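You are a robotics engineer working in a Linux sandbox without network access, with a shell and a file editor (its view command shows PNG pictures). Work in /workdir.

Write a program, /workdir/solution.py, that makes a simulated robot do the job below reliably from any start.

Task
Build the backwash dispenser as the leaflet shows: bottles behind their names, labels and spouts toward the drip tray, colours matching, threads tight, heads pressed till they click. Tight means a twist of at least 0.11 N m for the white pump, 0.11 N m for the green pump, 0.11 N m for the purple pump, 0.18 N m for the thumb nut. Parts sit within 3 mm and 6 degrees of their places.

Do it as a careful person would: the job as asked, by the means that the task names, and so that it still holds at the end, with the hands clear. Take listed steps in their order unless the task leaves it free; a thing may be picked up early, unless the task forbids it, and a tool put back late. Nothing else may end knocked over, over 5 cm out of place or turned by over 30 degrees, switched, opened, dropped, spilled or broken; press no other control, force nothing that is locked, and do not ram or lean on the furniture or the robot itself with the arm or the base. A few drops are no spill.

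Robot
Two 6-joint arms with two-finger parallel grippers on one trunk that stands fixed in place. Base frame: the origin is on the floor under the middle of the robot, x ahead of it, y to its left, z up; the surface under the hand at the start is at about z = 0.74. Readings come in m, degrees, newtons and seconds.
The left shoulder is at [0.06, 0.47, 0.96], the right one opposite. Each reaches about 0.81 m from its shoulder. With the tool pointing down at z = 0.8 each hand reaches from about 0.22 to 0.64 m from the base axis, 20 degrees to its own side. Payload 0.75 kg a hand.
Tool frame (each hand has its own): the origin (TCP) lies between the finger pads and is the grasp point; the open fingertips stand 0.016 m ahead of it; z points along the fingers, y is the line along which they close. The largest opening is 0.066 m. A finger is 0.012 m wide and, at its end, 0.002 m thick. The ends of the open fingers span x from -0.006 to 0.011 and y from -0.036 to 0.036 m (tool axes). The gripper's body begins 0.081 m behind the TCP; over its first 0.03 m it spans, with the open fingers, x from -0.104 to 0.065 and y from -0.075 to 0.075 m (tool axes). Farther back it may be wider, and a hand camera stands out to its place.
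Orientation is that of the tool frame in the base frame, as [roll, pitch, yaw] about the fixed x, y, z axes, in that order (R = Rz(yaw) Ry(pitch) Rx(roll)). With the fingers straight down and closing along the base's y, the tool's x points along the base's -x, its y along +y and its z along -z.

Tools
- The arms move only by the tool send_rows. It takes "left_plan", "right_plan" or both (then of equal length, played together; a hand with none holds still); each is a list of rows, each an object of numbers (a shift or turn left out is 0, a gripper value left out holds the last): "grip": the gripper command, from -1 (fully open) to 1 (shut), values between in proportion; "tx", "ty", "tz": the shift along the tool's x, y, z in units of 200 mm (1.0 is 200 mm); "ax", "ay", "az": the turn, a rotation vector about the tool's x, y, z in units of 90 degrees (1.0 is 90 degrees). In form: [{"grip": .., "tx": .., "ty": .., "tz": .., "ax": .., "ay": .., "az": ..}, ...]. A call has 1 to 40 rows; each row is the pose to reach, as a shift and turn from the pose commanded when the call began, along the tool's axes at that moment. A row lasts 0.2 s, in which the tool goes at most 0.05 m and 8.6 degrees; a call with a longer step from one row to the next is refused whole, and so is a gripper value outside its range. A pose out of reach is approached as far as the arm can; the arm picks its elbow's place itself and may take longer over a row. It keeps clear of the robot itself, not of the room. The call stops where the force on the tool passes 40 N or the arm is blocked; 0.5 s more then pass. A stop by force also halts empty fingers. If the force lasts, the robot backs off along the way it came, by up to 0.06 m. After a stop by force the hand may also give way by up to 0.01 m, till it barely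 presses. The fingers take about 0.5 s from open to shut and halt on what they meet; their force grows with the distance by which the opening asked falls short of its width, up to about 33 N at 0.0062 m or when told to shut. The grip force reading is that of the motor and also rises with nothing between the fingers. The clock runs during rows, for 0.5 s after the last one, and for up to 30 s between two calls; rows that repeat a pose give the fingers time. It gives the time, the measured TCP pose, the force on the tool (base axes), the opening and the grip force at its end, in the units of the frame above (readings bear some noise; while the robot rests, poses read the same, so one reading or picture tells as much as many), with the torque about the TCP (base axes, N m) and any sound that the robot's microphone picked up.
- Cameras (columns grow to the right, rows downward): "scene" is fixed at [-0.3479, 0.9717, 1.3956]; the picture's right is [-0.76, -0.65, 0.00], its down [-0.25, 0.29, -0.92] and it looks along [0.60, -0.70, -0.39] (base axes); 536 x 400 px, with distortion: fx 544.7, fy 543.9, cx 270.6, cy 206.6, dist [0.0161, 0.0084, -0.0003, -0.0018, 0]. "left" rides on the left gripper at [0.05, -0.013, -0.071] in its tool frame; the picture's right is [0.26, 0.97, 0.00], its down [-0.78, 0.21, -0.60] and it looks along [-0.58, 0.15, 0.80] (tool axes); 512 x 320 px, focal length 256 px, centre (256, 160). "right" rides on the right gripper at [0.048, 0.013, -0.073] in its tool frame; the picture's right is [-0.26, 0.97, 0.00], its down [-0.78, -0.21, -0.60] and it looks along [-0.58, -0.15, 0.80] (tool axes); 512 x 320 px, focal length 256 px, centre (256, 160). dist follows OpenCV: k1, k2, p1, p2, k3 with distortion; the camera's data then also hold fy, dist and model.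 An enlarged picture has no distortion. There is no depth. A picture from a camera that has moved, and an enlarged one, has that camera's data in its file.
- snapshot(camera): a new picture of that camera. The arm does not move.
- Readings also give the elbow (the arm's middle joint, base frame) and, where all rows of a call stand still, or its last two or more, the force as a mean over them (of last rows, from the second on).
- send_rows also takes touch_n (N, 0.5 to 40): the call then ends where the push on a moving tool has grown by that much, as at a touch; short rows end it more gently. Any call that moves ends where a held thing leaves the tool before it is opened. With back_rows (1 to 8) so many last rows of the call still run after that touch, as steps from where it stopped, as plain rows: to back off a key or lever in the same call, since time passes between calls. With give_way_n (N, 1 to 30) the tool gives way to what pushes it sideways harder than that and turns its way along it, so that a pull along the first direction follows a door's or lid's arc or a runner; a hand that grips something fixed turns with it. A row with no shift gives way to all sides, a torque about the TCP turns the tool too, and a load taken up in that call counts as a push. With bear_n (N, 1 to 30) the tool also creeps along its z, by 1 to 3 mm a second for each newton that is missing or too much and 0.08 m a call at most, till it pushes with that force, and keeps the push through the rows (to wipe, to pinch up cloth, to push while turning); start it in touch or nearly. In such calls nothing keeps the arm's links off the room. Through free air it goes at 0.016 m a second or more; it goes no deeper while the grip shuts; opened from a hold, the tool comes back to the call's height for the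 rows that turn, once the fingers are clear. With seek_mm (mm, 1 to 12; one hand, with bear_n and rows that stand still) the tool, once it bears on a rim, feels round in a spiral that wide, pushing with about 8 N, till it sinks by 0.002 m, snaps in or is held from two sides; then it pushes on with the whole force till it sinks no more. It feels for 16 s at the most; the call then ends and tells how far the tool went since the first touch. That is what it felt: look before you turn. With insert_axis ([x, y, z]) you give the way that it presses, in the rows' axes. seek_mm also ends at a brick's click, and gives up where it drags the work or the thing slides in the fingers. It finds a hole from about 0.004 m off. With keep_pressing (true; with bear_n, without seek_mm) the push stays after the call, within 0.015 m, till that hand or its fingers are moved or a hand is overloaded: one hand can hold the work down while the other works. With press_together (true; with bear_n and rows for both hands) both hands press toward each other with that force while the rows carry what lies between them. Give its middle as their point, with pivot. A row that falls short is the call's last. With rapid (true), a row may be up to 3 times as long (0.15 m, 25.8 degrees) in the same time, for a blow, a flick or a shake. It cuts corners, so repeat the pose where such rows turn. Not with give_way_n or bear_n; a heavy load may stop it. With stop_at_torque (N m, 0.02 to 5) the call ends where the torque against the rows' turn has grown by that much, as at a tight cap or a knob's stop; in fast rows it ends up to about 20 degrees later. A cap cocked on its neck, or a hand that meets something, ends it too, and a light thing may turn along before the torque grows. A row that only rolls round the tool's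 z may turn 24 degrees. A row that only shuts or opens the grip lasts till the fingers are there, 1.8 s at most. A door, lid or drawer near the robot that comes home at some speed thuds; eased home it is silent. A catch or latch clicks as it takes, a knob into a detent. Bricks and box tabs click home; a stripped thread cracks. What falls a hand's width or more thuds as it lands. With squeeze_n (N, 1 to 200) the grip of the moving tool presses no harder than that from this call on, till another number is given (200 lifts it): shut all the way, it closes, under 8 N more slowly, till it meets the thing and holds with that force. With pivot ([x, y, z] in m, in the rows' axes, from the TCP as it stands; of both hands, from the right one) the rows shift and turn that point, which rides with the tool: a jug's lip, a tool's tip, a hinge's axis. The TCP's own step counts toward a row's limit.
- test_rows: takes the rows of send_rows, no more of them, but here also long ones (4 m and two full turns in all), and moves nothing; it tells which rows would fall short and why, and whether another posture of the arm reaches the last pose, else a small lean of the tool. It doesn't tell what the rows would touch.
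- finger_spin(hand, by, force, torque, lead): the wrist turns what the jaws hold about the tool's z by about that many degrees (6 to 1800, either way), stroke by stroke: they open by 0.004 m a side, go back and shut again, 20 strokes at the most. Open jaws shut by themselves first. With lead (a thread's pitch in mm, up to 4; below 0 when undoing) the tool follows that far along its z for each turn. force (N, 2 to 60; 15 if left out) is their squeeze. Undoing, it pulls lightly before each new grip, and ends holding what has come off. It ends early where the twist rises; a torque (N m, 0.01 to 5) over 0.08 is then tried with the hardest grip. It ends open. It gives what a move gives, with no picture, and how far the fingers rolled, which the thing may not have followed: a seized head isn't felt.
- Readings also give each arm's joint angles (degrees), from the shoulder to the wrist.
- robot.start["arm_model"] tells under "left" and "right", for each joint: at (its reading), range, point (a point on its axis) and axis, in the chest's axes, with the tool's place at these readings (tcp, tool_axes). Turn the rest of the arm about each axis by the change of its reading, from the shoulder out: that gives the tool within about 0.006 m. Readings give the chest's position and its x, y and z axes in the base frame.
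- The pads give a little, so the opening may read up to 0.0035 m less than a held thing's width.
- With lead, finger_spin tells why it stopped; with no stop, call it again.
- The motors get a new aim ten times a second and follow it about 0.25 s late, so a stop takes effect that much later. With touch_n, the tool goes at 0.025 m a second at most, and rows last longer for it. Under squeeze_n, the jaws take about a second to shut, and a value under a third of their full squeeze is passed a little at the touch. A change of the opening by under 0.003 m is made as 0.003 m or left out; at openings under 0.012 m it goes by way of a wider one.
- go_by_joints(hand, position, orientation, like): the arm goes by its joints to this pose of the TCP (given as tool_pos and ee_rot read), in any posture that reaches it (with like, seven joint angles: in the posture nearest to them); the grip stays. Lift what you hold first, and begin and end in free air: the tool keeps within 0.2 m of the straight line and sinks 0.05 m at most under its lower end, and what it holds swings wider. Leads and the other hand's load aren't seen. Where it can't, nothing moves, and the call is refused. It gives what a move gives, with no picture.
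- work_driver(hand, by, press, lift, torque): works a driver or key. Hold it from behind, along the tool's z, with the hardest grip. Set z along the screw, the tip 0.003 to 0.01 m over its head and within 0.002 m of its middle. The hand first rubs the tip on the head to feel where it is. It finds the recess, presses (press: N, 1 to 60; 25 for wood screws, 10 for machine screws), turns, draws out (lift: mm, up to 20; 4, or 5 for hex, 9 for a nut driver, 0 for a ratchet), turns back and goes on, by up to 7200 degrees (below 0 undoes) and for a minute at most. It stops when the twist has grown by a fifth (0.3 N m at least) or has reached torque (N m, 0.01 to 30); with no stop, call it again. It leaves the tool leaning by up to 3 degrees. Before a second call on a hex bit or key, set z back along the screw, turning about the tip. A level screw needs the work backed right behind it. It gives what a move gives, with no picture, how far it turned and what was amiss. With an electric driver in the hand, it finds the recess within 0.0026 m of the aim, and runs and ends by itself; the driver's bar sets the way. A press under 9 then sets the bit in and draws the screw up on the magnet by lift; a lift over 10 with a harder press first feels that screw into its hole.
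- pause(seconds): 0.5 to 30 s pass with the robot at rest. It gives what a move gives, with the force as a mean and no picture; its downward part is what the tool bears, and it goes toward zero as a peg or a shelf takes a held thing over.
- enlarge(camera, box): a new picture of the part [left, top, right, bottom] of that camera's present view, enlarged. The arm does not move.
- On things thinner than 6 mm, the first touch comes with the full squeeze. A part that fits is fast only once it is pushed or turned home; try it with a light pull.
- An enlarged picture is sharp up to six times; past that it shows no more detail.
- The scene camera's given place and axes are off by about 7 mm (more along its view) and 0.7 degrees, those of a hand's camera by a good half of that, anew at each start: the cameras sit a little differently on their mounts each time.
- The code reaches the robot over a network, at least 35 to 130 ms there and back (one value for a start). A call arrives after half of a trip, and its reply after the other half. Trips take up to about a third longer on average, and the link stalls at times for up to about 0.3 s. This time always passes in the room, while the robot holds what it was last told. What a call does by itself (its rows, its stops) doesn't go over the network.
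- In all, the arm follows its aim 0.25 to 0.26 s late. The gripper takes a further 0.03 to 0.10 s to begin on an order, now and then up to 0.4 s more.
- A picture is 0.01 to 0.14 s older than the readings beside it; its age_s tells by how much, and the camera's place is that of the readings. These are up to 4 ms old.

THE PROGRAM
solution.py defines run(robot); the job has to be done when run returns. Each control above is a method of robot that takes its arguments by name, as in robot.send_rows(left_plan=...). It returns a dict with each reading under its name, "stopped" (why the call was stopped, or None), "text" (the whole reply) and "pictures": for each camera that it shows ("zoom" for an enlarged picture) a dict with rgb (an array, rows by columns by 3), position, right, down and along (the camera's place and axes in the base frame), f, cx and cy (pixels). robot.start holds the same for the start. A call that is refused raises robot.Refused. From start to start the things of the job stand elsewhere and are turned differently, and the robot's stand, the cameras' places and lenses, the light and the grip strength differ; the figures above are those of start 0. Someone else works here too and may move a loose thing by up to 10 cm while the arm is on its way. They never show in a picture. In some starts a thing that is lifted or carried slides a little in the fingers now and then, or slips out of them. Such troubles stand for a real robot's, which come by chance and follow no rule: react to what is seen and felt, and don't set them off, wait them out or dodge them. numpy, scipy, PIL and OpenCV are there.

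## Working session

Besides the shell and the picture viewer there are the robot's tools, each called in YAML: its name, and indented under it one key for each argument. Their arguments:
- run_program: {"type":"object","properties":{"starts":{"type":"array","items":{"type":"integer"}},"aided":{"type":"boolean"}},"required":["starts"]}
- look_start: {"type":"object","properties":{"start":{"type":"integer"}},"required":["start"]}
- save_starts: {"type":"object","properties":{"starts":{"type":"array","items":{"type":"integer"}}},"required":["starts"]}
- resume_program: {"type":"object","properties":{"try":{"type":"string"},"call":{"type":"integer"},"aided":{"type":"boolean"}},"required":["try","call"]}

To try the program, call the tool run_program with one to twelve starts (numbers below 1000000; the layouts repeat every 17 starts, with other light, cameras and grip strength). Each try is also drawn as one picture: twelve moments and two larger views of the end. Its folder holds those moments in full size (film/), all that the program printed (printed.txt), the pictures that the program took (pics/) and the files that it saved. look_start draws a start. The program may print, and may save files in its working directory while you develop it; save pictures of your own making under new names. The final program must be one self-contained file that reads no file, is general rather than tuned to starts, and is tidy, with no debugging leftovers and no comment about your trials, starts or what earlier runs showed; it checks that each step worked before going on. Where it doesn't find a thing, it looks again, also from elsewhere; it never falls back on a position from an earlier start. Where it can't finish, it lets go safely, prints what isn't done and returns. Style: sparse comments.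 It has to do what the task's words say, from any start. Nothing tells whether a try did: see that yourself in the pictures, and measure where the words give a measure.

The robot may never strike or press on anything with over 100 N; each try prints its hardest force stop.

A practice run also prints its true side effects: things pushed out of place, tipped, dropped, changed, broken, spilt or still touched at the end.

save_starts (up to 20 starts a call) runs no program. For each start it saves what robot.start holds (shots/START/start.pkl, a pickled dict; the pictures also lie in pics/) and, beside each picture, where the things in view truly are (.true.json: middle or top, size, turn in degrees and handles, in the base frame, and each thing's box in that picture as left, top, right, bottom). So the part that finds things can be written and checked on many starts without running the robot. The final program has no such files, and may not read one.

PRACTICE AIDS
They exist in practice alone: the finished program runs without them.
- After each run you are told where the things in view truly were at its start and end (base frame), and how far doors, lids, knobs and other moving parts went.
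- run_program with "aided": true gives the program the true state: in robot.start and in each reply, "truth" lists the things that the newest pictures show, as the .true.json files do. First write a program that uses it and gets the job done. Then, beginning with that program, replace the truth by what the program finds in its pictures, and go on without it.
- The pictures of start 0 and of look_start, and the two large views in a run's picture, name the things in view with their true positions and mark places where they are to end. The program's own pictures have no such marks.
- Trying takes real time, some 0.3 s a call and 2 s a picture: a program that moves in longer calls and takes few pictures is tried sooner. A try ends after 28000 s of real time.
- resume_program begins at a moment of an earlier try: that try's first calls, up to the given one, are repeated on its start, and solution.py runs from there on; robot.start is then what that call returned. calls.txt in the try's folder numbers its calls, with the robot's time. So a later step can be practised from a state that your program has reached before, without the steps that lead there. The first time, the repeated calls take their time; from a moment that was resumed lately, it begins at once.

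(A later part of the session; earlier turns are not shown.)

```bash
cd /workdir && cat src/h_find.py src/i_hands.py
```

```text
# ---------------------------------------------------------------- finding things

# For each kind: the tint of its bulk, that patch's height, least width and greatest distance from the middle (mm),
# and the step and period of the turns to try.
LOOKS = dict(holder=(WOOD, 105, 18, 90, 6, 180), bottle=(AMBER, 70, 25, 45, 10, 90),
             bar=(WHITE, 22, 20, 130, 3, 180), tray=(DARK, 10, 25, 95, 4, 180), grid=(WHITE | DARK, 12, 20, 95, 4, 180),
             pump=(OWN, 20, 13, 16, 6, 360), head=(OWN, 14, 12, 12, 12, 360), nut=(BRASS, 12, 10, 14, 360, 360))
SMALL, ROUND = ('pump', 'head', 'nut'), ('pump', 'nut')
LABELS = dict(white=((-0.04, 0.07), 0.055), green=((-0.29, -0.15), 0.15), purple=((0.13, 0.5), 0.22))


def restings(kind):
    """How a thing lies, with its bulk over the origin."""
    if kind == 'pump':
        return [shift(z=z * MM) @ turn(EY, tilt) @ shift(z=-10 * MM)
                for z, tilt in ((17, 83), (17, 91), (17, 101), (29, 76))]
    return [shift(z=z * MM) for z in ((14, 0) if kind == 'bar' else (0,))]


def looseness(part, mm=4.0, degrees=5.0):
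    if part.kind == 'pump':
        return spread(mm, (degrees, degrees, 0.01))
    return spread((mm, mm, 0.2), (0.1, 0.1, 0.01 if part.kind == 'nut' else degrees))


def overlap(a, b):
    """How deep two bodies reach into each other, in mm."""
    if norm(a.middle - b.middle) > a.shape.radius + b.shape.radius + 0.01:
        return -10.0
    return -min(u.shape.distance(apply(inv(u.T) @ v.T, v.shape.points)).min() for u, v in ((a, b), (b, a))) / MM


def silhouette(pic, bodies):
    mask = np.zeros(pic.size[::-1], np.uint8)
    for body in bodies:
        for hull in body.shape.hulls:
            X = apply(body.T, hull)
            if pic.local(X)[:, 2].max() > 0:
                cv2.fillConvexPoly(mask, cv2.convexHull(np.clip(pic.project(X), -3e4, 3e4).astype(np.int32)), 1)
    return cv2.dilate(mask, np.ones((7, 7))) > 0


class World(Bearings):
    """Knows where the things are; self.things holds those that are found."""

    def __init__(self, robot):
        super().__init__(robot)
        kinds = ['holder', 'bottle', 'bottle', 'bottle', 'tray', 'grid', 'bar', 'nut', 'nut']
        self.parts = [Part(kind, np.eye(4)) for kind in kinds]
        self.parts += [Part(kind, np.eye(4), colour) for colour in reversed(TINTS) for kind in ('pump', 'head')]
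        self.names = Node(np.eye(4), self.stand, SHAPES['names'])
        self.bench, self.rough = self.stand.T, set()

    def all(self, kind, colour=None):
        return [part for part in self.parts if part.kind == kind and colour in (None, part.colour)]

    def missing(self):
        return [part for part in self.parts if part not in self.things]

    def solids(self, part):
        return [b for b in self.things if b is not part and b.kind not in ('leaflet', 'rest')]

    def on_bench(self, X, margin=0.0):
        x, y, _ = np.moveaxis(apply(inv(self.bench), X), -1, 0)
        return (x > margin - 0.27) & (x < 0.36 - margin) & (abs(y) < 0.63 - margin)

    def seeds(self, arm, wide, part):
        """Places where the picture shows enough of the part's colour and no known thing accounts for it."""
        tint, height, width, reach = LOOKS[part.kind][:4]
        beneath = ('stand', 'tray', 'holder') if part.kind in SMALL else ()
        known = [arm.fingers, self.names] + [b for b in self.things if b.kind not in beneath]
        X = wide.lift(np.dstack(np.meshgrid(*map(np.arange, wide.size))), TABLE + height * MM)
        mask = (wide.tints & (tint or TINTS[part.colour]) > 0) & ~silhouette(wide, known) & self.on_bench(X, -0.02)
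        mask &= norm(X - wide.camera.p) < 0.6
        mask = cv2.morphologyEx(mask.astype(np.uint8), cv2.MORPH_CLOSE, np.ones((5, 5)))
        thick = 2 * cv2.distanceTransform(np.pad(mask, 1), cv2.DIST_L2, 3)[1:-1, 1:-1] * wide.local(X)[..., 2] / wide.f
        merit = np.where(thick > width * MM, np.minimum(thick / (width * MM), 2.2) + thick, 0)
        if part.colour == 'white':
            merit *= np.exp(2 * wide.shades[..., 2])
        for _ in range(3):
            if merit.max() > 0:
                seed = X.reshape(-1, 3)[merit.argmax()]
                merit[norm(X - seed) < max(1.3 * reach, 25) * MM] = 0
                yield seed

    def likeness(self, wide, part, fit):
        """How far edges and colours bear a part out; zero if they speak against it."""
        others, X = self.bodies(part), apply(part.T, part.shape.spots)
        shown = wide.shows(X, others)
        tints = wide.at(wide.tints, X)
        colours = (tints & part.tints > 0)[shown].sum() / max(shown.sum(), 1)
        bare = (tints == BARE)[shown].sum() / max(shown.sum(), 1)
        in_view = wide.shows(apply(part.T, part.shape.edges[::4, :3]), others).mean()
        if (fit.score(part) < 0.74 or colours < 0.35 or in_view < 0.5 or bare > (0.3 if part.kind in SMALL else 0.12)
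                or max(overlap(part, b) for b in self.solids(part)) > 8):
            return 0
        if part.kind == 'bar':
            rests = [b for b in self.things if b.kind == 'rest']
            on_rest = all((np.abs(apply(inv(b.T), part.p)[:2]) < (0.03, 0.1)).all() for b in rests)
            if on_rest != (part.p[2] > TABLE + 7 * MM):
                return 0
        return fit.score(part) + 0.3 * colours

    def locate(self, arm, wide, part, poses, reach):
        """Tries the poses, each slid by up to some mm, and keeps the best if the pictures bear it out."""
        others, hand, best = self.bodies(part), arm.hand.rel, (0, part.T)
        found = search(wide, part, poses, reach, others, 2 if part.kind in SMALL else 4, 3)
        found = [T for score, T in found if score > max(0.3, found[0][0] - 0.08)]
        if not found:
            return False
        pics = arm.enlarge(wide, np.vstack([apply(T, part.shape.corners) for T in found])) or [wide]
        if part.kind not in SMALL:
            step = 1.5 * MM / norm(part.shape.corners[:, :2]).max() / DEG
            poses = [T @ turn(EZ, k * step) for T in found for k in range(-4, 5)]
            found = [T for _, T in search(pics[0], part, poses, 9, others, 1.2, 4)]
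        for part.T in found:
            for span in (6, 2.5):
                fit = Fit(pics, [part], {part: looseness(part), arm.hand: spread((1, 1, 2.5), 0.3)}, others, span,
                          {arm.hand: hand})
            best = max(best, (self.likeness(wide, part, fit), part.T), key=lambda b: b[0])
            arm.hand.rel = hand
        part.T = best[1]
        if best[0]:
            whole = wide.shows(apply(part.T, part.shape.spots), [arm.fingers]).all()
            near = norm(wide.camera.p - part.middle) < 0.42
            (self.rough.discard if whole and near and best[0] > 1.05 else self.rough.add)(part)
        return best[0] > 0

    def discover(self, arm, wide):
        failed = set()
        for part in self.missing():
            _, _, _, reach, step, period = LOOKS[part.kind]
            for seed in () if repr(part) in failed else self.seeds(arm, wide, part):
                poses = [flat(*seed[:2], TABLE, yaw) @ T for T in restings(part.kind) for yaw in range(0, period, step)]
                if self.locate(arm, wide, part, poses, reach):
                    self.things.append(part)
                    break
            else:
                failed.add(repr(part))
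        self.read_labels(wide)

    def lose(self, part):
        self.things.remove(part)
        part.attach(None)
        if part.kind == 'bottle':
            part.shape, part.colour, part.faces = SHAPES['bottle'], None, {0, 1, 2, 3}

    def survey(self, near=None):
        """Looks over the bench, from ever new places, till nothing is missing."""
        X = apply(self.bench, [(x, y, 0.015) for x in np.arange(-0.26, 0.3, 0.03) for y in np.arange(-0.6, 0.61, 0.03)])
        weights = np.ones(len(X)) if near is None else 0.004 + np.exp(-(norm((X - near)[:, :2]) / 0.13) ** 2)
        for view in range(32):
            missing = self.missing()
            if not missing or (view > 15 and missing == self.all('holder')):
                self.parts = [part for part in self.parts if part not in missing]
                self.floor = TABLE
                return
            self.floor = TABLE + (0.13 if any(part.shape.hi[2] > 0.1 for part in missing) else 0.06)
            if view in (10, 20):
                for part in [p for p in self.things if p.kind in SMALL and not p.parent and (view > 10 or p in self.rough)]:
                    self.recheck(part)
                weights = np.sqrt(weights)
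            targets = X[self.chance.choice(len(X), 9, p=weights / weights.sum())]
            views = [(self.vantage(arm, X, weights * (0.6 if arm in self.parked else 1), targets,
                                   (0.33 if view < 12 else 0.26,), self.things), arm) for arm in self.arms]
            (_, q), arm = max(views, key=lambda v: v[0][0])
            self.go(arm, q)
            wide = arm.picture()
            self.discover(arm, wide)
            c = wide.local(X)
            seen = arm.sees(c) * np.minimum(0.33 / norm(c), 1) ** 2
            weights *= 1 - seen * np.where(hidden(arm.camera.p, X, self.things), 0.35, 0.8)
        raise Trouble(f'cannot find: {self.missing()}')

    def view(self, part, arms=None):
        """Takes a wide picture from where the part shows best."""
        X = apply(part.T, part.shape.middle + 1.25 * (part.shape.points[::7] - part.shape.middle))
        X[:, 2] = np.maximum(X[:, 2], TABLE + 0.01)
        far = 0.18 + part.shape.radius * 0.8
        targets = part.middle + self.chance.normal(0, (0.02, 0.02, 0), (2, 3))
        views = [(self.vantage(arm, X, 0.85 if arm in self.parked else 1, targets, (far, 1.3 * far), self.solids(part), far,
                               lambda Q, C: np.minimum(0.7 + np.abs(Q - arm.q).max(1) / 100, 1)), arm)
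                 for arm in arms or self.arms]
        (_, q), arm = max(views, key=lambda v: v[0][0])
        self.go(arm, q)
        return arm, arm.picture()

    def recheck(self, part, arms=None):
        arm, wide = self.view(part, arms)
        poses = [about(part.middle, turn(EZ, k * LOOKS[part.kind][4])) @ part.T for k in (-1, 0, 1)]
        if self.locate(arm, wide, part, poses, LOOKS[part.kind][3] * 0.6 + 20 if part in self.rough else 20):
            self.read_labels(wide)
            return True
        self.lose(part)
        self.discover(arm, wide)
        return False

    def inspect(self, part, arms=None):
        """Looks closely at a part that lies on the bench, and for it if it is gone."""
        for _ in range(3):
            if part in self.things and self.recheck(part, arms):
                return
            self.survey(part.middle)

    def label(self, bottle, face):
        """Points on the label if it is on this face, and the way the face looks."""
        F = bottle.T @ turn(EZ, 90 * face)
        return apply(F, np.array([(-27.5, y, z) for z in range(23, 75, 7) for y in range(-10, 11, 5)]) * MM), -F[:3, 0]

    def read_labels(self, wide):
        bottles = [bottle for bottle in self.all('bottle') if bottle in self.things]
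        for bottle in bottles:
            if bottle.shape is SHAPES['labelled']:
                continue
            probe = Node(bottle.T, None, bottle.shape)
            for span in (8, 3):
                fit = Fit([wide], [probe], {probe: spread((5, 5, 1), (0.3, 0.3, 1))}, self.bodies(bottle), span)
            for face in range(4) if fit.score(probe) > 0.6 else ():
                X, normal = self.label(probe, face)
                shown = wide.shows(X, self.bodies(bottle))
                if shown.mean() > 0.4 and unit(wide.camera.p - X.mean(0)) @ normal > 0.22:
                    shades = wide.at(wide.shades, X[shown])
                    r, b, _ = np.median(shades[shades[:, 2] >= np.median(shades[:, 2])], axis=0)
                    for colour, (hue, slack) in LABELS.items():
                        if norm(np.subtract((r, b), hue)) < slack and self.all('bottle', colour) in ([], [bottle]):
                            bottle.colour, bottle.faces, bottle.shape = colour, {face}, SHAPES['labelled']
                    sure = len(bottles) == 3 and norm(wide.camera.p - bottle.middle) < 0.4
                    if r > 0.03 and b < 0.05 and sure and len(bottle.faces) > 1:
                        bottle.faces.discard(face)
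            if len(bottle.faces) == 1:
                bottle.T, bottle.faces = bottle.T @ turn(EZ, 90 * bottle.faces.pop()), {0}
        unread = [bottle for bottle in self.all('bottle') if not bottle.colour]
        if len(unread) == 1:
            unread[0].colour, = set(LABELS) - {bottle.colour for bottle in self.all('bottle')}

    def seek_label(self, bottle):
        """Looks at the faces not yet seen; tells whether the label is known after that."""
        for face in list(bottle.faces) * 2:
            if face in bottle.faces and not (bottle.colour and len(bottle.faces) == 1):
                X, normal = self.label(bottle, face)
                targets = X.mean(0) + self.chance.normal(0, 0.04, (4, 3))
                views = [(self.vantage(arm, X, 1 / len(X), targets, (0.17, 0.22, 0.3), self.things, 0.3,
                                       lambda Q, C: np.clip(unit(C[:, :3, 3] - X.mean(0)) @ normal - 0.25, 0, 0.3)), arm)
                         for arm in self.arms]
                (gain, q), arm = max(views, key=lambda v: v[0][0])
                if gain > 0.005:
                    self.go(arm, q)
                    self.read_labels(arm.picture())
        return bottle.colour and len(bottle.faces) == 1

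    def explore(self):
        self.calibrate()
        self.bench = self.stand.T
        self.bounds = self.stand.p[1] - 0.55, self.stand.p[1] + 0.7
        self.survey()
        outermost = min(apply(part.T, part.shape.corners)[:, 1].min() for part in self.parts)
        self.bounds = min(self.bounds[0], outermost - 0.13), self.bounds[1]
        for part in self.parts:
            if part in self.rough:
                self.inspect(part)
        bar, = self.all('bar')
        self.things.append(Part('rest', flat(*bar.p[:2], TABLE, yaw_of(bar.T))))


# ---------------------------------------------------------------- picking up and putting down

IN_GRIP = spread((2.5, 0.7, 2.5), (2, 5, 2))


class Handling(World):
    def track(self, arm, part, reach):
        """Measures a part that lies close before the hand."""
        wide, others, home, hand = arm.picture(), self.bodies(part), part.T, arm.hand.rel
        best = 0, home, hand
        for part.T in [home] + [T for _, T in search(wide, part, [home], reach, others, 1.2, 2)]:
            for span in (4, 2):
                fit = Fit([wide], [part], {part: looseness(part), arm.hand: spread((1, 1, 2), 0.25)}, others, span,
                          {arm.hand: hand})
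            X = apply(part.T, part.shape.spots)
            bare = (wide.at(wide.tints, X) == BARE) & wide.shows(X, others)
            doubt = 0.003 * norm(part.p - home[:3, 3]) / MM + bare.mean()
            best = max(best, (fit.score(part) - doubt, part.T, arm.hand.rel), key=lambda b: b[0])
            arm.hand.rel = hand
        self.note = best[0], fit.seen.get(part, 0), twist(inv(home) @ best[1]), twist(inv(hand) @ best[2])
        part.T, arm.hand.rel = best[1:] if best[0] > 0.55 else (home, hand)
        arm.trust_sight()
        return best[0] > 0.55

    def way_out(self, arm, part, T, gap):
        end = self.space(part).way_out(arm, T, gap)[1]
        return 0.05 * unit(EZ - T[:3, 2]) if end is None else end[:3, 3] - T[:3, 3]

    def take(self, part, move):
        """Closes the hand on the part; tells whether the part was there."""
        arm = move.arm
        back = self.way_out(arm, part, part.T @ move.grasp, move.gap)
        self.go(arm, arm.joints(shift(*back) @ part.T @ move.grasp))
        if not self.track(arm, part, 12):
            return False
        arm.slide(shift(*0.45 * back) @ part.T @ move.grasp, gap=move.gap, rest=1)
        if self.track(arm, part, 4):
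            arm.slide(part.T @ move.grasp, 0.15)
            arm.settle(part.T @ move.grasp, margins(1.5, 2), tries=3)
            arm.grip(0)
            if abs(arm.gap + 1 - move.width) < 3.5:
                self.hold(arm, part)
                return True
            arm.grip(move.gap)
        arm.slide(shift(*back) @ part.T @ move.grasp)
        arm.grip(WIDEST)
        return False

    def hold(self, arm, part):
        arm.pinch.rel = shift(PAD * MM, 0, 8 * MM)
        part.attach(arm.pinch)
        arm.held, arm.origin, arm.width = part, part.T, arm.gap

    def lift(self, arm, height=0.05):
        arm.slide(shift(z=height) @ arm.hand.T, 0.2)
        return self.measure(arm)

    def best_fit(self, pics, part, node, cov, poses):
        """Fits the part, by moving the node, from where it is and from other poses; keeps the best and gives its score."""
        home, start, others, found = node.rel, part.T, self.bodies(part), []
        carrier = inv(start) @ node.T
        for T in [start] + poses:
            node.T = T @ carrier
            fit = Fit(pics, [part], {node: cov}, others, 3)
            moved = norm(apply(part.T, part.shape.corners) - apply(start, part.shape.corners)).max()
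            found.append((fit.score(part), fit.seen.get(part, 0), moved, node.rel))
        score, seen, _, best = max(found, key=lambda f: (f[0] - 0.5 - 0.25 * np.sqrt(f[2])) * np.sqrt(f[1]))
        self.note = seen, twist(inv(home) @ best), np.sqrt(np.diag(fit.cov(node)))
        node.rel = best if score > 0.55 else home
        return score

    def measure(self, arm, pics=None):
        """Finds how the part sits in the fingers, in which it may slide and pivot."""
        pics, part, P = pics or [arm.picture()], arm.held, arm.pinch.T
        poses = [P @ turn(EY, a) @ part.rel for a in 6 * np.sinh(np.arange(-13, 14) / 5)]
        shifts = np.array([x * P[:3, 0] + z * P[:3, 2] for x in range(-8, 9) for z in range(-8, 9)]) * 1.5 * MM
        return self.best_fit(pics, part, arm.pinch, IN_GRIP, sweep(pics, part, poses, shifts, self.bodies(part)))

    def carrying(self, arm, T):
        """The hand's pose that has its part at T."""
        return T @ inv(arm.held.T) @ arm.hand.T

    def release(self, arm, onto=None):
        part, arm.held = arm.held, None
        part.attach(onto)
        arm.grip(arm.width + 1 + LET_GO, rows=2)
        return part

    def withdraw(self, arm, part):
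        arm.slide(shift(*self.way_out(arm, part, arm.hand.T, int(arm.gap))) @ arm.hand.T, 0.3)
        arm.grip(WIDEST)

    def put_down(self, arm, goal):
        self.go(arm, arm.joints(self.carrying(arm, shift(z=0.045) @ goal)), 0.7)
        self.measure(arm)
        H = self.carrying(arm, goal)
        H[2, 3] += max(TABLE - apply(H, arm.fingers.shape.corners)[:, 2].min(), 0)
        arm.slide(shift(z=8 * MM) @ H)
        arm.slide(shift(z=-4 * MM) @ H, 0.08, free=False)
        arm.held.T = shift(z=goal[2, 3] - arm.held.p[2]) @ arm.held.T
        self.withdraw(arm, self.release(arm))

    def haul(self, arm, step):
        """Slides what the hand grips along the table, leading the arm by as much as it lags."""
        target, lead = shift(*step[:2]) @ arm.hand.T, np.zeros(2)
        for _ in range(5):
            stopped = arm.slide(shift(*lead) @ target, 0.12, free=False)
            short = (target[:3, 3] - arm.hand.p)[:2]
            if stopped or norm(short) < 4 * MM:
                break
            lead = np.clip(lead + 0.9 * short, -0.04, 0.04)
        arm.relax()

    def assembly(self):
        return [b for b in self.things if self.stand in b.chain()]

    def find_hand(self, arm, loose=(), reach=5):
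        """Fits the hand, and the loose nodes, to what its own camera shows of the dispenser."""
        wide, free = arm.picture(), {arm.hand: spread(3, 0.3), **dict(loose)}
        priors = {node: node.rel for node in free}
        for span in (reach, 2.5):
            fit = Fit([wide], self.assembly(), free, self.bodies(), span, priors)
        self.note = twist(inv(priors[arm.hand]) @ arm.hand.rel)
        arm.trust_sight()
        return fit

    def reach_for(self, arm, part, H, gap):
        """Brings the empty hand to a part of the dispenser."""
        back = self.way_out(arm, part, H, gap)
        self.go(arm, arm.joints(shift(*back) @ H))
        self.find_hand(arm, reach=9)
        arm.slide(shift(*0.45 * back) @ H, gap=gap, rest=1)
        self.find_hand(arm)
        arm.slide(H, 0.15)

    def find_stand(self, arm):
        """Fits the hand to the dispenser from afar; where the joints disagree by much, the stand has moved."""
        wide, hand, best = arm.picture(), arm.hand.rel, (0, arm.hand.rel)
        for reach, turns in ((5, 0), (12, 1), (30, 4), (110, 12)):
            poses = [self.stand.T @ turn(EZ, 2 * k) for k in range(-turns, turns + 1)]
            for _, T in search(wide, self.stand, poses, reach, self.bodies(self.stand), 2 + reach / 40, 1 + (reach > 5)):
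                arm.hand.rel = self.stand.T @ inv(T) @ hand
                for span in (6, 3):
                    fit = Fit([wide], self.assembly(), {arm.hand: spread(4, 0.6)}, self.bodies(), span)
                best = max(best, (fit.score(self.stand), arm.hand.rel), key=lambda b: b[0])
                arm.hand.rel = hand
            if best[0] > 0.75:
                break
        moved = hand @ inv(best[1]) @ self.stand.T
        self.note = best[0], twist(inv(self.stand.T) @ moved)
        if best[0] < 0.6:
            return False
        arm.hand.rel = best[1]
        ends = np.array([(0, y * MM, 0) for y in pm(POST)])
        if norm((apply(moved, ends) - apply(self.stand.T, ends))[:, :2]).max() > 6 * MM:
            self.stand.T = flat(*moved[:2, 3], TABLE, yaw_of(moved))
            arm.hand.rel = self.stand.T @ inv(moved) @ hand
        arm.trust_sight()
        return True

    def watch(self, arm, X):
        """Brings the other arm's camera to where it shows the points X and the stand."""
        other, middle, been = self.other(arm), X.mean(0), []
        S = apply(self.stand.T @ shift(z=2 * MM), self.stand.shape.edges[::40, :3])
        weights = np.r_[np.full(len(X), 1 / len(X)), np.full(len(S), 0.7 / len(S))]

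        def aside(Q, C):
            d = C[:, :3, 3] - middle
            new = np.all([norm(C[:, :3, 3] - p) > 0.08 for p in been], axis=0)
            return new * (d[:, 1] * other.side > 0.1) * np.clip(1.6 - unit(d)[:, 2], 0, 1)
        self.parked = []
        for _ in range(3):
            self.travel(other, self.vantage(other, np.r_[X, S], weights, [middle, (middle + self.stand.p) / 2],
                                            (0.3, 0.36, 0.45), self.things + [arm.fingers, arm.body], 0.33, aside)[1])
            if self.find_stand(other):
                return
            been.append(other.camera.p)
        raise Trouble('the stand is not where it was')

    def sight(self, arm, part, seat):
        """Fits both hands, a part and what it is to sit on to both cameras' pictures."""
        other, fixed = self.other(arm), [b for b in self.assembly() if b is not part]
        X = np.r_[apply(part.T, part.shape.corners), apply(seat.T, part.shape.corners * (1.3, 1.1, 0.1))]
        wide = other.picture()
        pics = [arm.picture(), wide] + other.enlarge(wide, X, 5)
        free = {arm.hand: spread(2, 0.3), other.hand: spread(1.5, 0.3)}
        if seat.parent is not self.stand:
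            free[seat.parent] = spread((0.5, 0.5, 0.05), 0.02)
        priors = {node: node.rel for node in free}
        Fit(pics, fixed, free, self.bodies(), 6)
        if arm.held:
            free[arm.pinch] = IN_GRIP
            self.measure(arm, pics)
        else:
            free[part] = spread(2, (2, 2, 0.01 if part.kind in ROUND else 2))
            shifts = np.array(list(itertools.product(range(-4, 5), range(-6, 7), range(-4, 5)))) * 1.5 * MM
            poses = sweep(pics, part, [part.T, seat.T], shifts, self.bodies(part))
            self.best_fit(pics, part, part, free[part], [seat.T] + poses)
        fit = Fit(pics, fixed + [part], free, self.bodies(), 2, priors)
        for each in self.arms:
            each.trust_sight()
        return fit.score(part)
```

```bash
cd /workdir && cat src/j_clear.py src/k_fit.py
```

```text
# ---------------------------------------------------------------- fetching parts

SLOT = dict(white=PITCH, green=0, purple=-PITCH)
RISE = dict(tray=0.035, grid=0.04, bottle=0.06, bar=0.045, nut=0.04, pump=0.125, head=0.035)
COLLAR_Z, HEAD_Z = 122.2, 28.0


def footprint(body, T):
    """The room that a body takes up as it is lifted."""
    return [Node(shift(z=z * MM) @ T, None, body.shape) for z in range(6, 45, 6)]


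class Fetching(Handling):
    holder_home = None

    def place(self, part):
        """Where the part belongs."""
        y = SLOT.get(part.colour, 0)
        if part.kind == 'nut':
            y = POST if part is self.all('nut')[0] else -POST
        x, z = dict(tray=(TRAY_X, PLATE), grid=(TRAY_X, PLATE + 4), bottle=(ROW, PLATE), bar=(ROW, BAR_Z),
                    nut=(ROW, BAR_Z + 8), pump=(ROW, COLLAR_Z), head=(ROW, COLLAR_Z + HEAD_Z))[part.kind]
        return self.stand.T @ shift(x * MM, y * MM, z * MM)

    def goals(self, part):
        step = dict(bottle=360, head=360, nut=10, pump=10).get(part.kind, 180)
        return [self.place(part) @ turn(EZ, yaw) for yaw in range(0, 360, step)]

    def loose(self):
        return [part for part in self.parts if part in self.things and not part.parent]

    def stops(self, part, avoid):
        """Free places on the table for the part, and what speaks against each."""
        space, lying = Space([b for b in self.things if b is not part] + list(avoid), self.bounds), np.eye(4)
        if part.kind == 'pump':
            axis = part.T[:3, 2]
            level = apply(turn(EZ, heading(axis)) @ turn(EY, 86), EZ)
            lying = shift(z=16.7 * MM) @ align(axis, level) @ frame(part.T) @ shift(z=-10 * MM)
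        poses, costs = [], []
        for x, y in itertools.product(np.arange(-0.22, 0, 0.035), np.sinh(np.arange(-7, 8) * 0.25) * 0.16):
            for yaw in range(0, 1 if part.kind == 'nut' else 360, 30):
                T = self.bench @ flat(x, y, 0, yaw) @ lying
                C = apply(T, part.shape.corners)
                base = C[part.shape.corners[:, 2] >= 0]
                if self.on_bench(base, 0.015).all() and C[:, 0].min() > 0.21:
                    room = space.room(part.shape, T, 0.05)[0]
                    if room > 12:
                        poses.append(T)
                        costs.append(((50 - room) / 30) ** 2 + (not self.on_bench(base, 0.045).all()))
        return poses, np.array(costs)

    def plan(self, part, avoid=None):
        """The next move for a part; with bodies to avoid, it is one to a place on the table."""
        planner, goals, rise = Planner(self.arms, part, self.space(part)), self.goals(part), RISE[part.kind]
        move = planner.direct(part.T, goals, rise) if avoid is None else None
        if not move or move.cost > 5:
            stops, costs = self.stops(part, avoid or ())
            limit = move.cost - 2.5 if move else np.inf
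            move = stops and planner.relay(part.T, stops, costs, goals, rise, limit) or move
        return move

    def access(self, part, without=(), extra=()):
        bodies = [b for b in self.things if b is not part and b not in without] + list(extra)
        return Planner(self.arms, part, Space(bodies, self.bounds)).easiest([part.T])

    def in_the_way(self, part, spare):
        """The loose things that keep the hand from the part, and the room that it needs."""
        near = [b for b in self.loose() if b not in (part, spare) and norm(b.middle - part.middle) < 0.28]
        above = [b for b in near if b.kind == 'pump' and part.kind != 'holder'
                 and max(overlap(b, f) for f in footprint(part, part.T)) > 0]
        least, hand = self.access(part, near)
        if not hand:
            raise Trouble(f'the {part} is out of reach')
        if self.access(part, above)[0] < least + 4:
            near = above
        for b in sorted(near, key=lambda b: -b.shape.radius):
            if b not in above and self.access(part, [c for c in near if c is not b])[0] < least + 4:
                near = [c for c in near if c is not b]
        hand = self.access(part, near)[1]
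        return near, [Node(shift(z=-z) @ hand.T, None, hand.shape) for z in (0, 0.02)]

    def uncover(self, part, avoid=(), depth=0, spare=None):
        blockers, room = self.in_the_way(part, spare) if depth < 3 else ([], [])
        for b in sorted(blockers, key=lambda b: b.kind == 'holder'):
            if b.kind == 'holder':
                self.shift_holder(b, part, [*avoid, *room], depth)
            else:
                self.set_aside(b, [*avoid, *room], depth + 1)

    def shift_holder(self, holder, part, avoid, depth):
        """Slides the holder along its length till the part can be reached."""
        planner, best = Planner(self.arms, holder, self.space(*self.loose())), (np.inf, None)
        for side in (-1, 1):
            swept = []
            for distance in np.arange(0.02, 0.3, 0.02):
                swept.append(Node(holder.T @ shift(y=side * distance), None, holder.shape))
                hit = [b for b in self.things if b not in (holder, part) and max(overlap(b, s) for s in swept) > -5]
                if any(b.kind not in SMALL or b.parent for b in hit) or not self.on_bench(swept[-1].p, 0.065):
                    break
                cost = self.access(part, self.loose(), swept[-1:])[0] + 2 * len(hit) + 5 * distance
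                if cost < best[0]:
                    cost += 0.3 * planner.easiest([swept[-1].T], 0)[0]
                best = min(best, (cost, list(swept), hit), key=lambda b: b[0])
        if best[0] == np.inf:
            raise Trouble(f'the holder cannot be got away from the {part}')
        _, swept, hit = best
        for b in hit:
            if self.access(b, [c for c in self.loose() if c is not holder])[0] < 20:
                self.set_aside(b, [*avoid, *swept], depth + 1)
        if self.holder_home is None:
            self.holder_home = holder.T
        self.uncover(holder, [*avoid, *swept], depth + 1, part)
        touched = [b for b in self.loose() if b is not holder and max(overlap(b, s) for s in swept) > -10]
        self.drag(holder, swept[-1].T)
        for b in touched:
            self.inspect(b)

    def drag(self, holder, goal):
        for _ in range(4):
            planner = Planner(self.arms, holder, self.space(holder))
            moves = [(planner.along(holder.T, [between(holder.T, goal, share * s) for s in (1, 0.75, 0.5, 0.25)]), share)
                     for share in (1, 0.7, 0.45)]
            move = min(moves, key=lambda m: m[0].cost - 25 * m[1] if m[0] else np.inf)[0]
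            if not move:
                raise Trouble('the holder cannot be slid')
            arm = move.arm
            if self.take(holder, move):
                self.haul(arm, move.goal[:3, 3] - holder.p)
                self.withdraw(arm, self.release(arm))
                holder.T = flat(*holder.p[:2], TABLE, yaw_of(holder.T))
            self.inspect(holder)
            if norm(holder.p - goal[:3, 3]) < 0.022:
                return
        raise Trouble('the holder does not slide')

    def fetch(self, part, avoid=None, depth=0):
        """Lifts the part for its next move, which it returns."""
        for _ in range(5):
            if part not in self.things:
                self.survey(part.middle)
            if part in self.rough:
                self.inspect(part)
            if part.kind == 'bottle' and not self.seek_label(part):
                part.T, part.faces, avoid = part.T @ turn(EZ, 90 * min(part.faces)), {0, 1, 2, 3}, avoid or ()
            self.uncover(part, avoid or (), depth)
            move = self.plan(part, avoid)
            if move and self.take(part, move):
                self.lift(move.arm)
                return move
            self.rough.add(part)
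        raise Trouble(f'the {part} cannot be picked up')

    def set_aside(self, part, avoid, depth=0):
        move = self.fetch(part, avoid, depth)
        self.put_down(move.arm, move.goal)

    def bring(self, part):
        """Gets the part into the hand that is to fit it."""
        for _ in range(5):
            move = self.fetch(part)
            if not move.then:
                return move
            self.put_down(move.arm, move.goal)
        raise Trouble(f'no grasp takes the {part} to its place')


# ---------------------------------------------------------------- fitting parts

# How far over its seat a part meets the rim and is past it (mm), and how nearly square it has to be (degrees).
ENTRY = dict(tray=(6.3, 4.6, (0.6, 1.2, 0.4)), grid=(14, 8, (0.7, 1.5, 0.3)), bottle=(9.5, 4.5, (1, 1, 1)),
             bar=(28, 8, (0.5, 1.2, 0.2)), nut=(12, 10, (1, 1, 5)), pump=(14, 10.5, (1, 1, 5)), head=(11, 9, (1, 1, 1)))
BENEATH = dict(grid='tray', pump='bottle', head='pump')
# For threaded parts: height, width and depth of the grasp (mm), the squeeze to tighten with and the twist to reach.
THREADED = dict(nut=(12, 27, 9, 200, 0.21), pump=(12, 33.4, 8, 25, 0.18))
WRIST_FRICTION = 0.08


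class Fitting(Fetching):
    def off(self, part, goal=None):
        """How far the part is from a pose, else from its place, in that pose's axes, in mm and degrees."""
        offsets = [twist(inv(T) @ part.T) / margins(1, 1) for T in (self.goals(part) if goal is None else [goal])]
        return min(offsets, key=lambda d: abs(d[5]))

    def seated(self, part, height=2.0):
        return (np.abs(self.off(part)) < (2.9, 2.9, height, 4, 4, 5.1)).all()

    def seat(self, part, goal):
        """The part's goal as a node that rides on what the part is to sit on."""
        base = self.all(BENEATH[part.kind], part.colour)[0] if part.kind in BENEATH else self.stand
        play = (0, 0) if base is self.stand else (base.p - self.place(base)[:3, 3])[:2]
        return Node(inv(base.T) @ shift(*play) @ goal, base)

    def hover(self, arm, part, seat):
        self.go(arm, arm.joints(self.carrying(arm, shift(z=RISE[part.kind]) @ seat.T)), 0.7)
        self.measure(arm)
        self.watch(arm, np.vstack([apply(T, part.shape.corners * (1.2, 1.1, 1)) for T in (part.T, shift(z=0.02) @ seat.T)]))
        self.sight(arm, part, seat)

    def enter(self, arm, part, seat):
        """Lowers the held part past the rim of its seat."""
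        entry, inside, degrees = ENTRY[part.kind]
        scale = margins((0.7, 0.7, 2), degrees)

        def over(height):
            return self.carrying(arm, shift(z=height * MM) @ seat.T)
        if part.kind == 'pump':
            arm.settle(over(RISE['pump'] / MM), margins((2, 2, 5), 2), apply(arm.load, -0.1 * EZ), 2)
            arm.slide(over(55), 0.15)
            self.sight(arm, part, seat)
        for attempt in range(6):
            arm.slide(over(entry + 9), 0.12)
            self.sight(arm, part, seat)
            for radius in (1.6, 2.2 + 0.3 * attempt):
                if not arm.sink(over(0), scale, arm.load[:3, 3]) and self.off(part, seat.T)[2] > inside:
                    arm.wiggle(over(0), arm.load[:3, 3], 3, radius, 0.4)
            self.sight(arm, part, seat)
            if self.off(part, seat.T)[2] < inside:
                return
            arm.slide(over(entry + 16), 0.12)
        raise Trouble(f'the {part} does not go in')

    def install(self, part):
        move = self.bring(part)
        arm, seat = move.arm, self.seat(part, move.goal)
        self.hover(arm, part, seat)
        self.link.heard = ''
        self.enter(arm, part, seat)
        if part.kind in THREADED:
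            H = arm.hand.T
            self.swing(arm, shift(z=-2 * MM) @ H, part.p, 0, self.arc(arm, H, part, self.space(part, arm=arm), 4)[0], free=False)
        if part.kind == 'head':
            self.press(arm, self.carrying(arm, seat.T), arm.load[:3, 3], (16, 24))
        arm.relax()
        self.withdraw(arm, self.release(arm, self.stand))
        self.sight(arm, part, seat)
        if not self.seated(part, ENTRY[part.kind][1] if part.kind in SMALL else 2):
            part.attach(None)
            raise Trouble(f'the {part} does not sit right')

    def clicked(self):
        return 'snap' in self.link.heard or 'click' in self.link.heard

    def press(self, arm, H, point, forces):
        for force in forces:
            if not self.clicked():
                arm.wiggle(H, point, force, rows=5)

    def push_home(self, head):
        """Presses a head that has not clicked yet with the shut fingers."""
        if not self.clicked():
            arm, G, arc = self.wrench(self.all('pump', head.colour)[0])
            H = shift(*head.p) @ pinch((0, 0, 23), turn(EZ, -arc / 2) @ frame(G), 16)
            self.reach_for(arm, head, H, 0)
            arm.settle(H, margins(1.5, 3), tries=2)
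            self.press(arm, H, (PAD * MM, 0, 16 * MM), (22, 30, 38))
            arm.slide(shift(z=0.03) @ H)
            arm.grip(WIDEST)
            self.find_hand(arm, {head: spread((0.5, 0.5, 5), 1)}, 9)
        if not self.clicked():
            raise Trouble(f'the {head} does not click')

    def arc(self, arm, H, part, space, limit):
        """How far the hand can go round the part from H, clockwise and the other way."""
        turns = np.arange(-75, 76, 5)
        poses = [about(part.p, turn(EZ, a)) @ H for a in turns]
        Q = arm.joints(poses)
        ends = []
        for step in (-1, 1):
            k = len(turns) // 2
            while (0 <= k + step < len(turns) and strain(Q[k + step]) < limit and np.abs(Q[k + step] - Q[k]).max() < 15
                   and space.hand_room(arm, poses[k + step], int(THREADED[part.kind][1] + LET_GO)) > 2.5):
                k += step
            ends.append(turns[k])
        return ends

    def swing(self, arm, H, axis, start, end, speed=1.0, **options):
        turns = np.linspace(start, end, int(abs(end - start) / 4) + 2)[1:]
        return arm.follow(arm.joints([about(axis, turn(EZ, a)) @ H for a in turns]), speed, **options)

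    def wrench(self, part):
        """The arm, the grasp and the length of the best stroke for turning the part."""
        z, _, depth = THREADED[part.kind][:3]
        space, best = self.space(part, *self.all('head', part.colour)), (0, None, None, 0)
        for arm, lean, aside in itertools.product(self.arms, range(0, 76, 5), (-30, 0, 30)):
            G = pinch((0, 0, z), pointing(heading(part.p - arm.shoulder) + aside, lean), depth)
            H = shift(*self.place(part)[:3, 3]) @ G
            for limit in (1.5, 3, 5) if strain(arm.joints(H)) < 4 else ():
                lo, hi = self.arc(arm, H, part, space, limit)
                merit = (hi - lo) ** 0.5 / (1 + (lean / 80) ** 2 + limit / 12)
                best = max(best, (merit, arm, turn(EZ, hi) @ G, hi - lo), key=lambda b: b[0])
        if best[3] < 15:
            raise Trouble(f'there is no room to turn the {part}')
        return best[1:]

    def screw(self, part):
        """Runs the part down its thread with a light grip, then tightens it till it has stopped the hand three times."""
        arm, G, arc = self.wrench(part)
        _, width, _, squeeze, torque = THREADED[part.kind]
        gap, turned, firm = int(width + LET_GO), 0, 0

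        def stroke(squeeze, length, speed, torque):
            self.find_hand(arm, {part: spread((0.2, 0.2, 1), 0.01)})
            H = shift(*part.p) @ G
            arm.settle(H, margins(1.5, 2), tries=2)
            arm.grip(0, squeeze)
            if abs(arm.gap - width) > 4:
                raise Trouble(f'the fingers miss the {part}')
            stopped = self.swing(arm, shift(z=-MM) @ H, part.p, 0, -length, speed, free=False, stop_at_torque=torque)
            felt, went = arm.torque[2] - WRIST_FRICTION, yaw_of(arm.hand.T @ inv(H))
            self.note = squeeze, bool(stopped), round(felt, 2), round(went), self.off(part)[:3], arm.gap
            self.noted()
            arm.grip(gap)
            self.swing(arm, H, part.p, went, 0)
            return 'torque' in (stopped or '') or felt > torque + 0.03
        self.reach_for(arm, part, shift(*part.p) @ G, gap)
        while firm < 3:
            turned += arc
            if turned > 4000:
                raise Trouble(f'the {part} does not get tight')
            if stroke(10, arc, 1, 0.08):
                firm = 0
                for k in range(6):
                    if firm < 3 and k - firm < 3:
                        firm += stroke(squeeze, min(arc, 30), 0.25, torque)
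        self.withdraw(arm, part)
        if not self.seated(part, 1.5):
            raise Trouble(f'the {part} is tight but not down')

    def noted(self):
        pass
```

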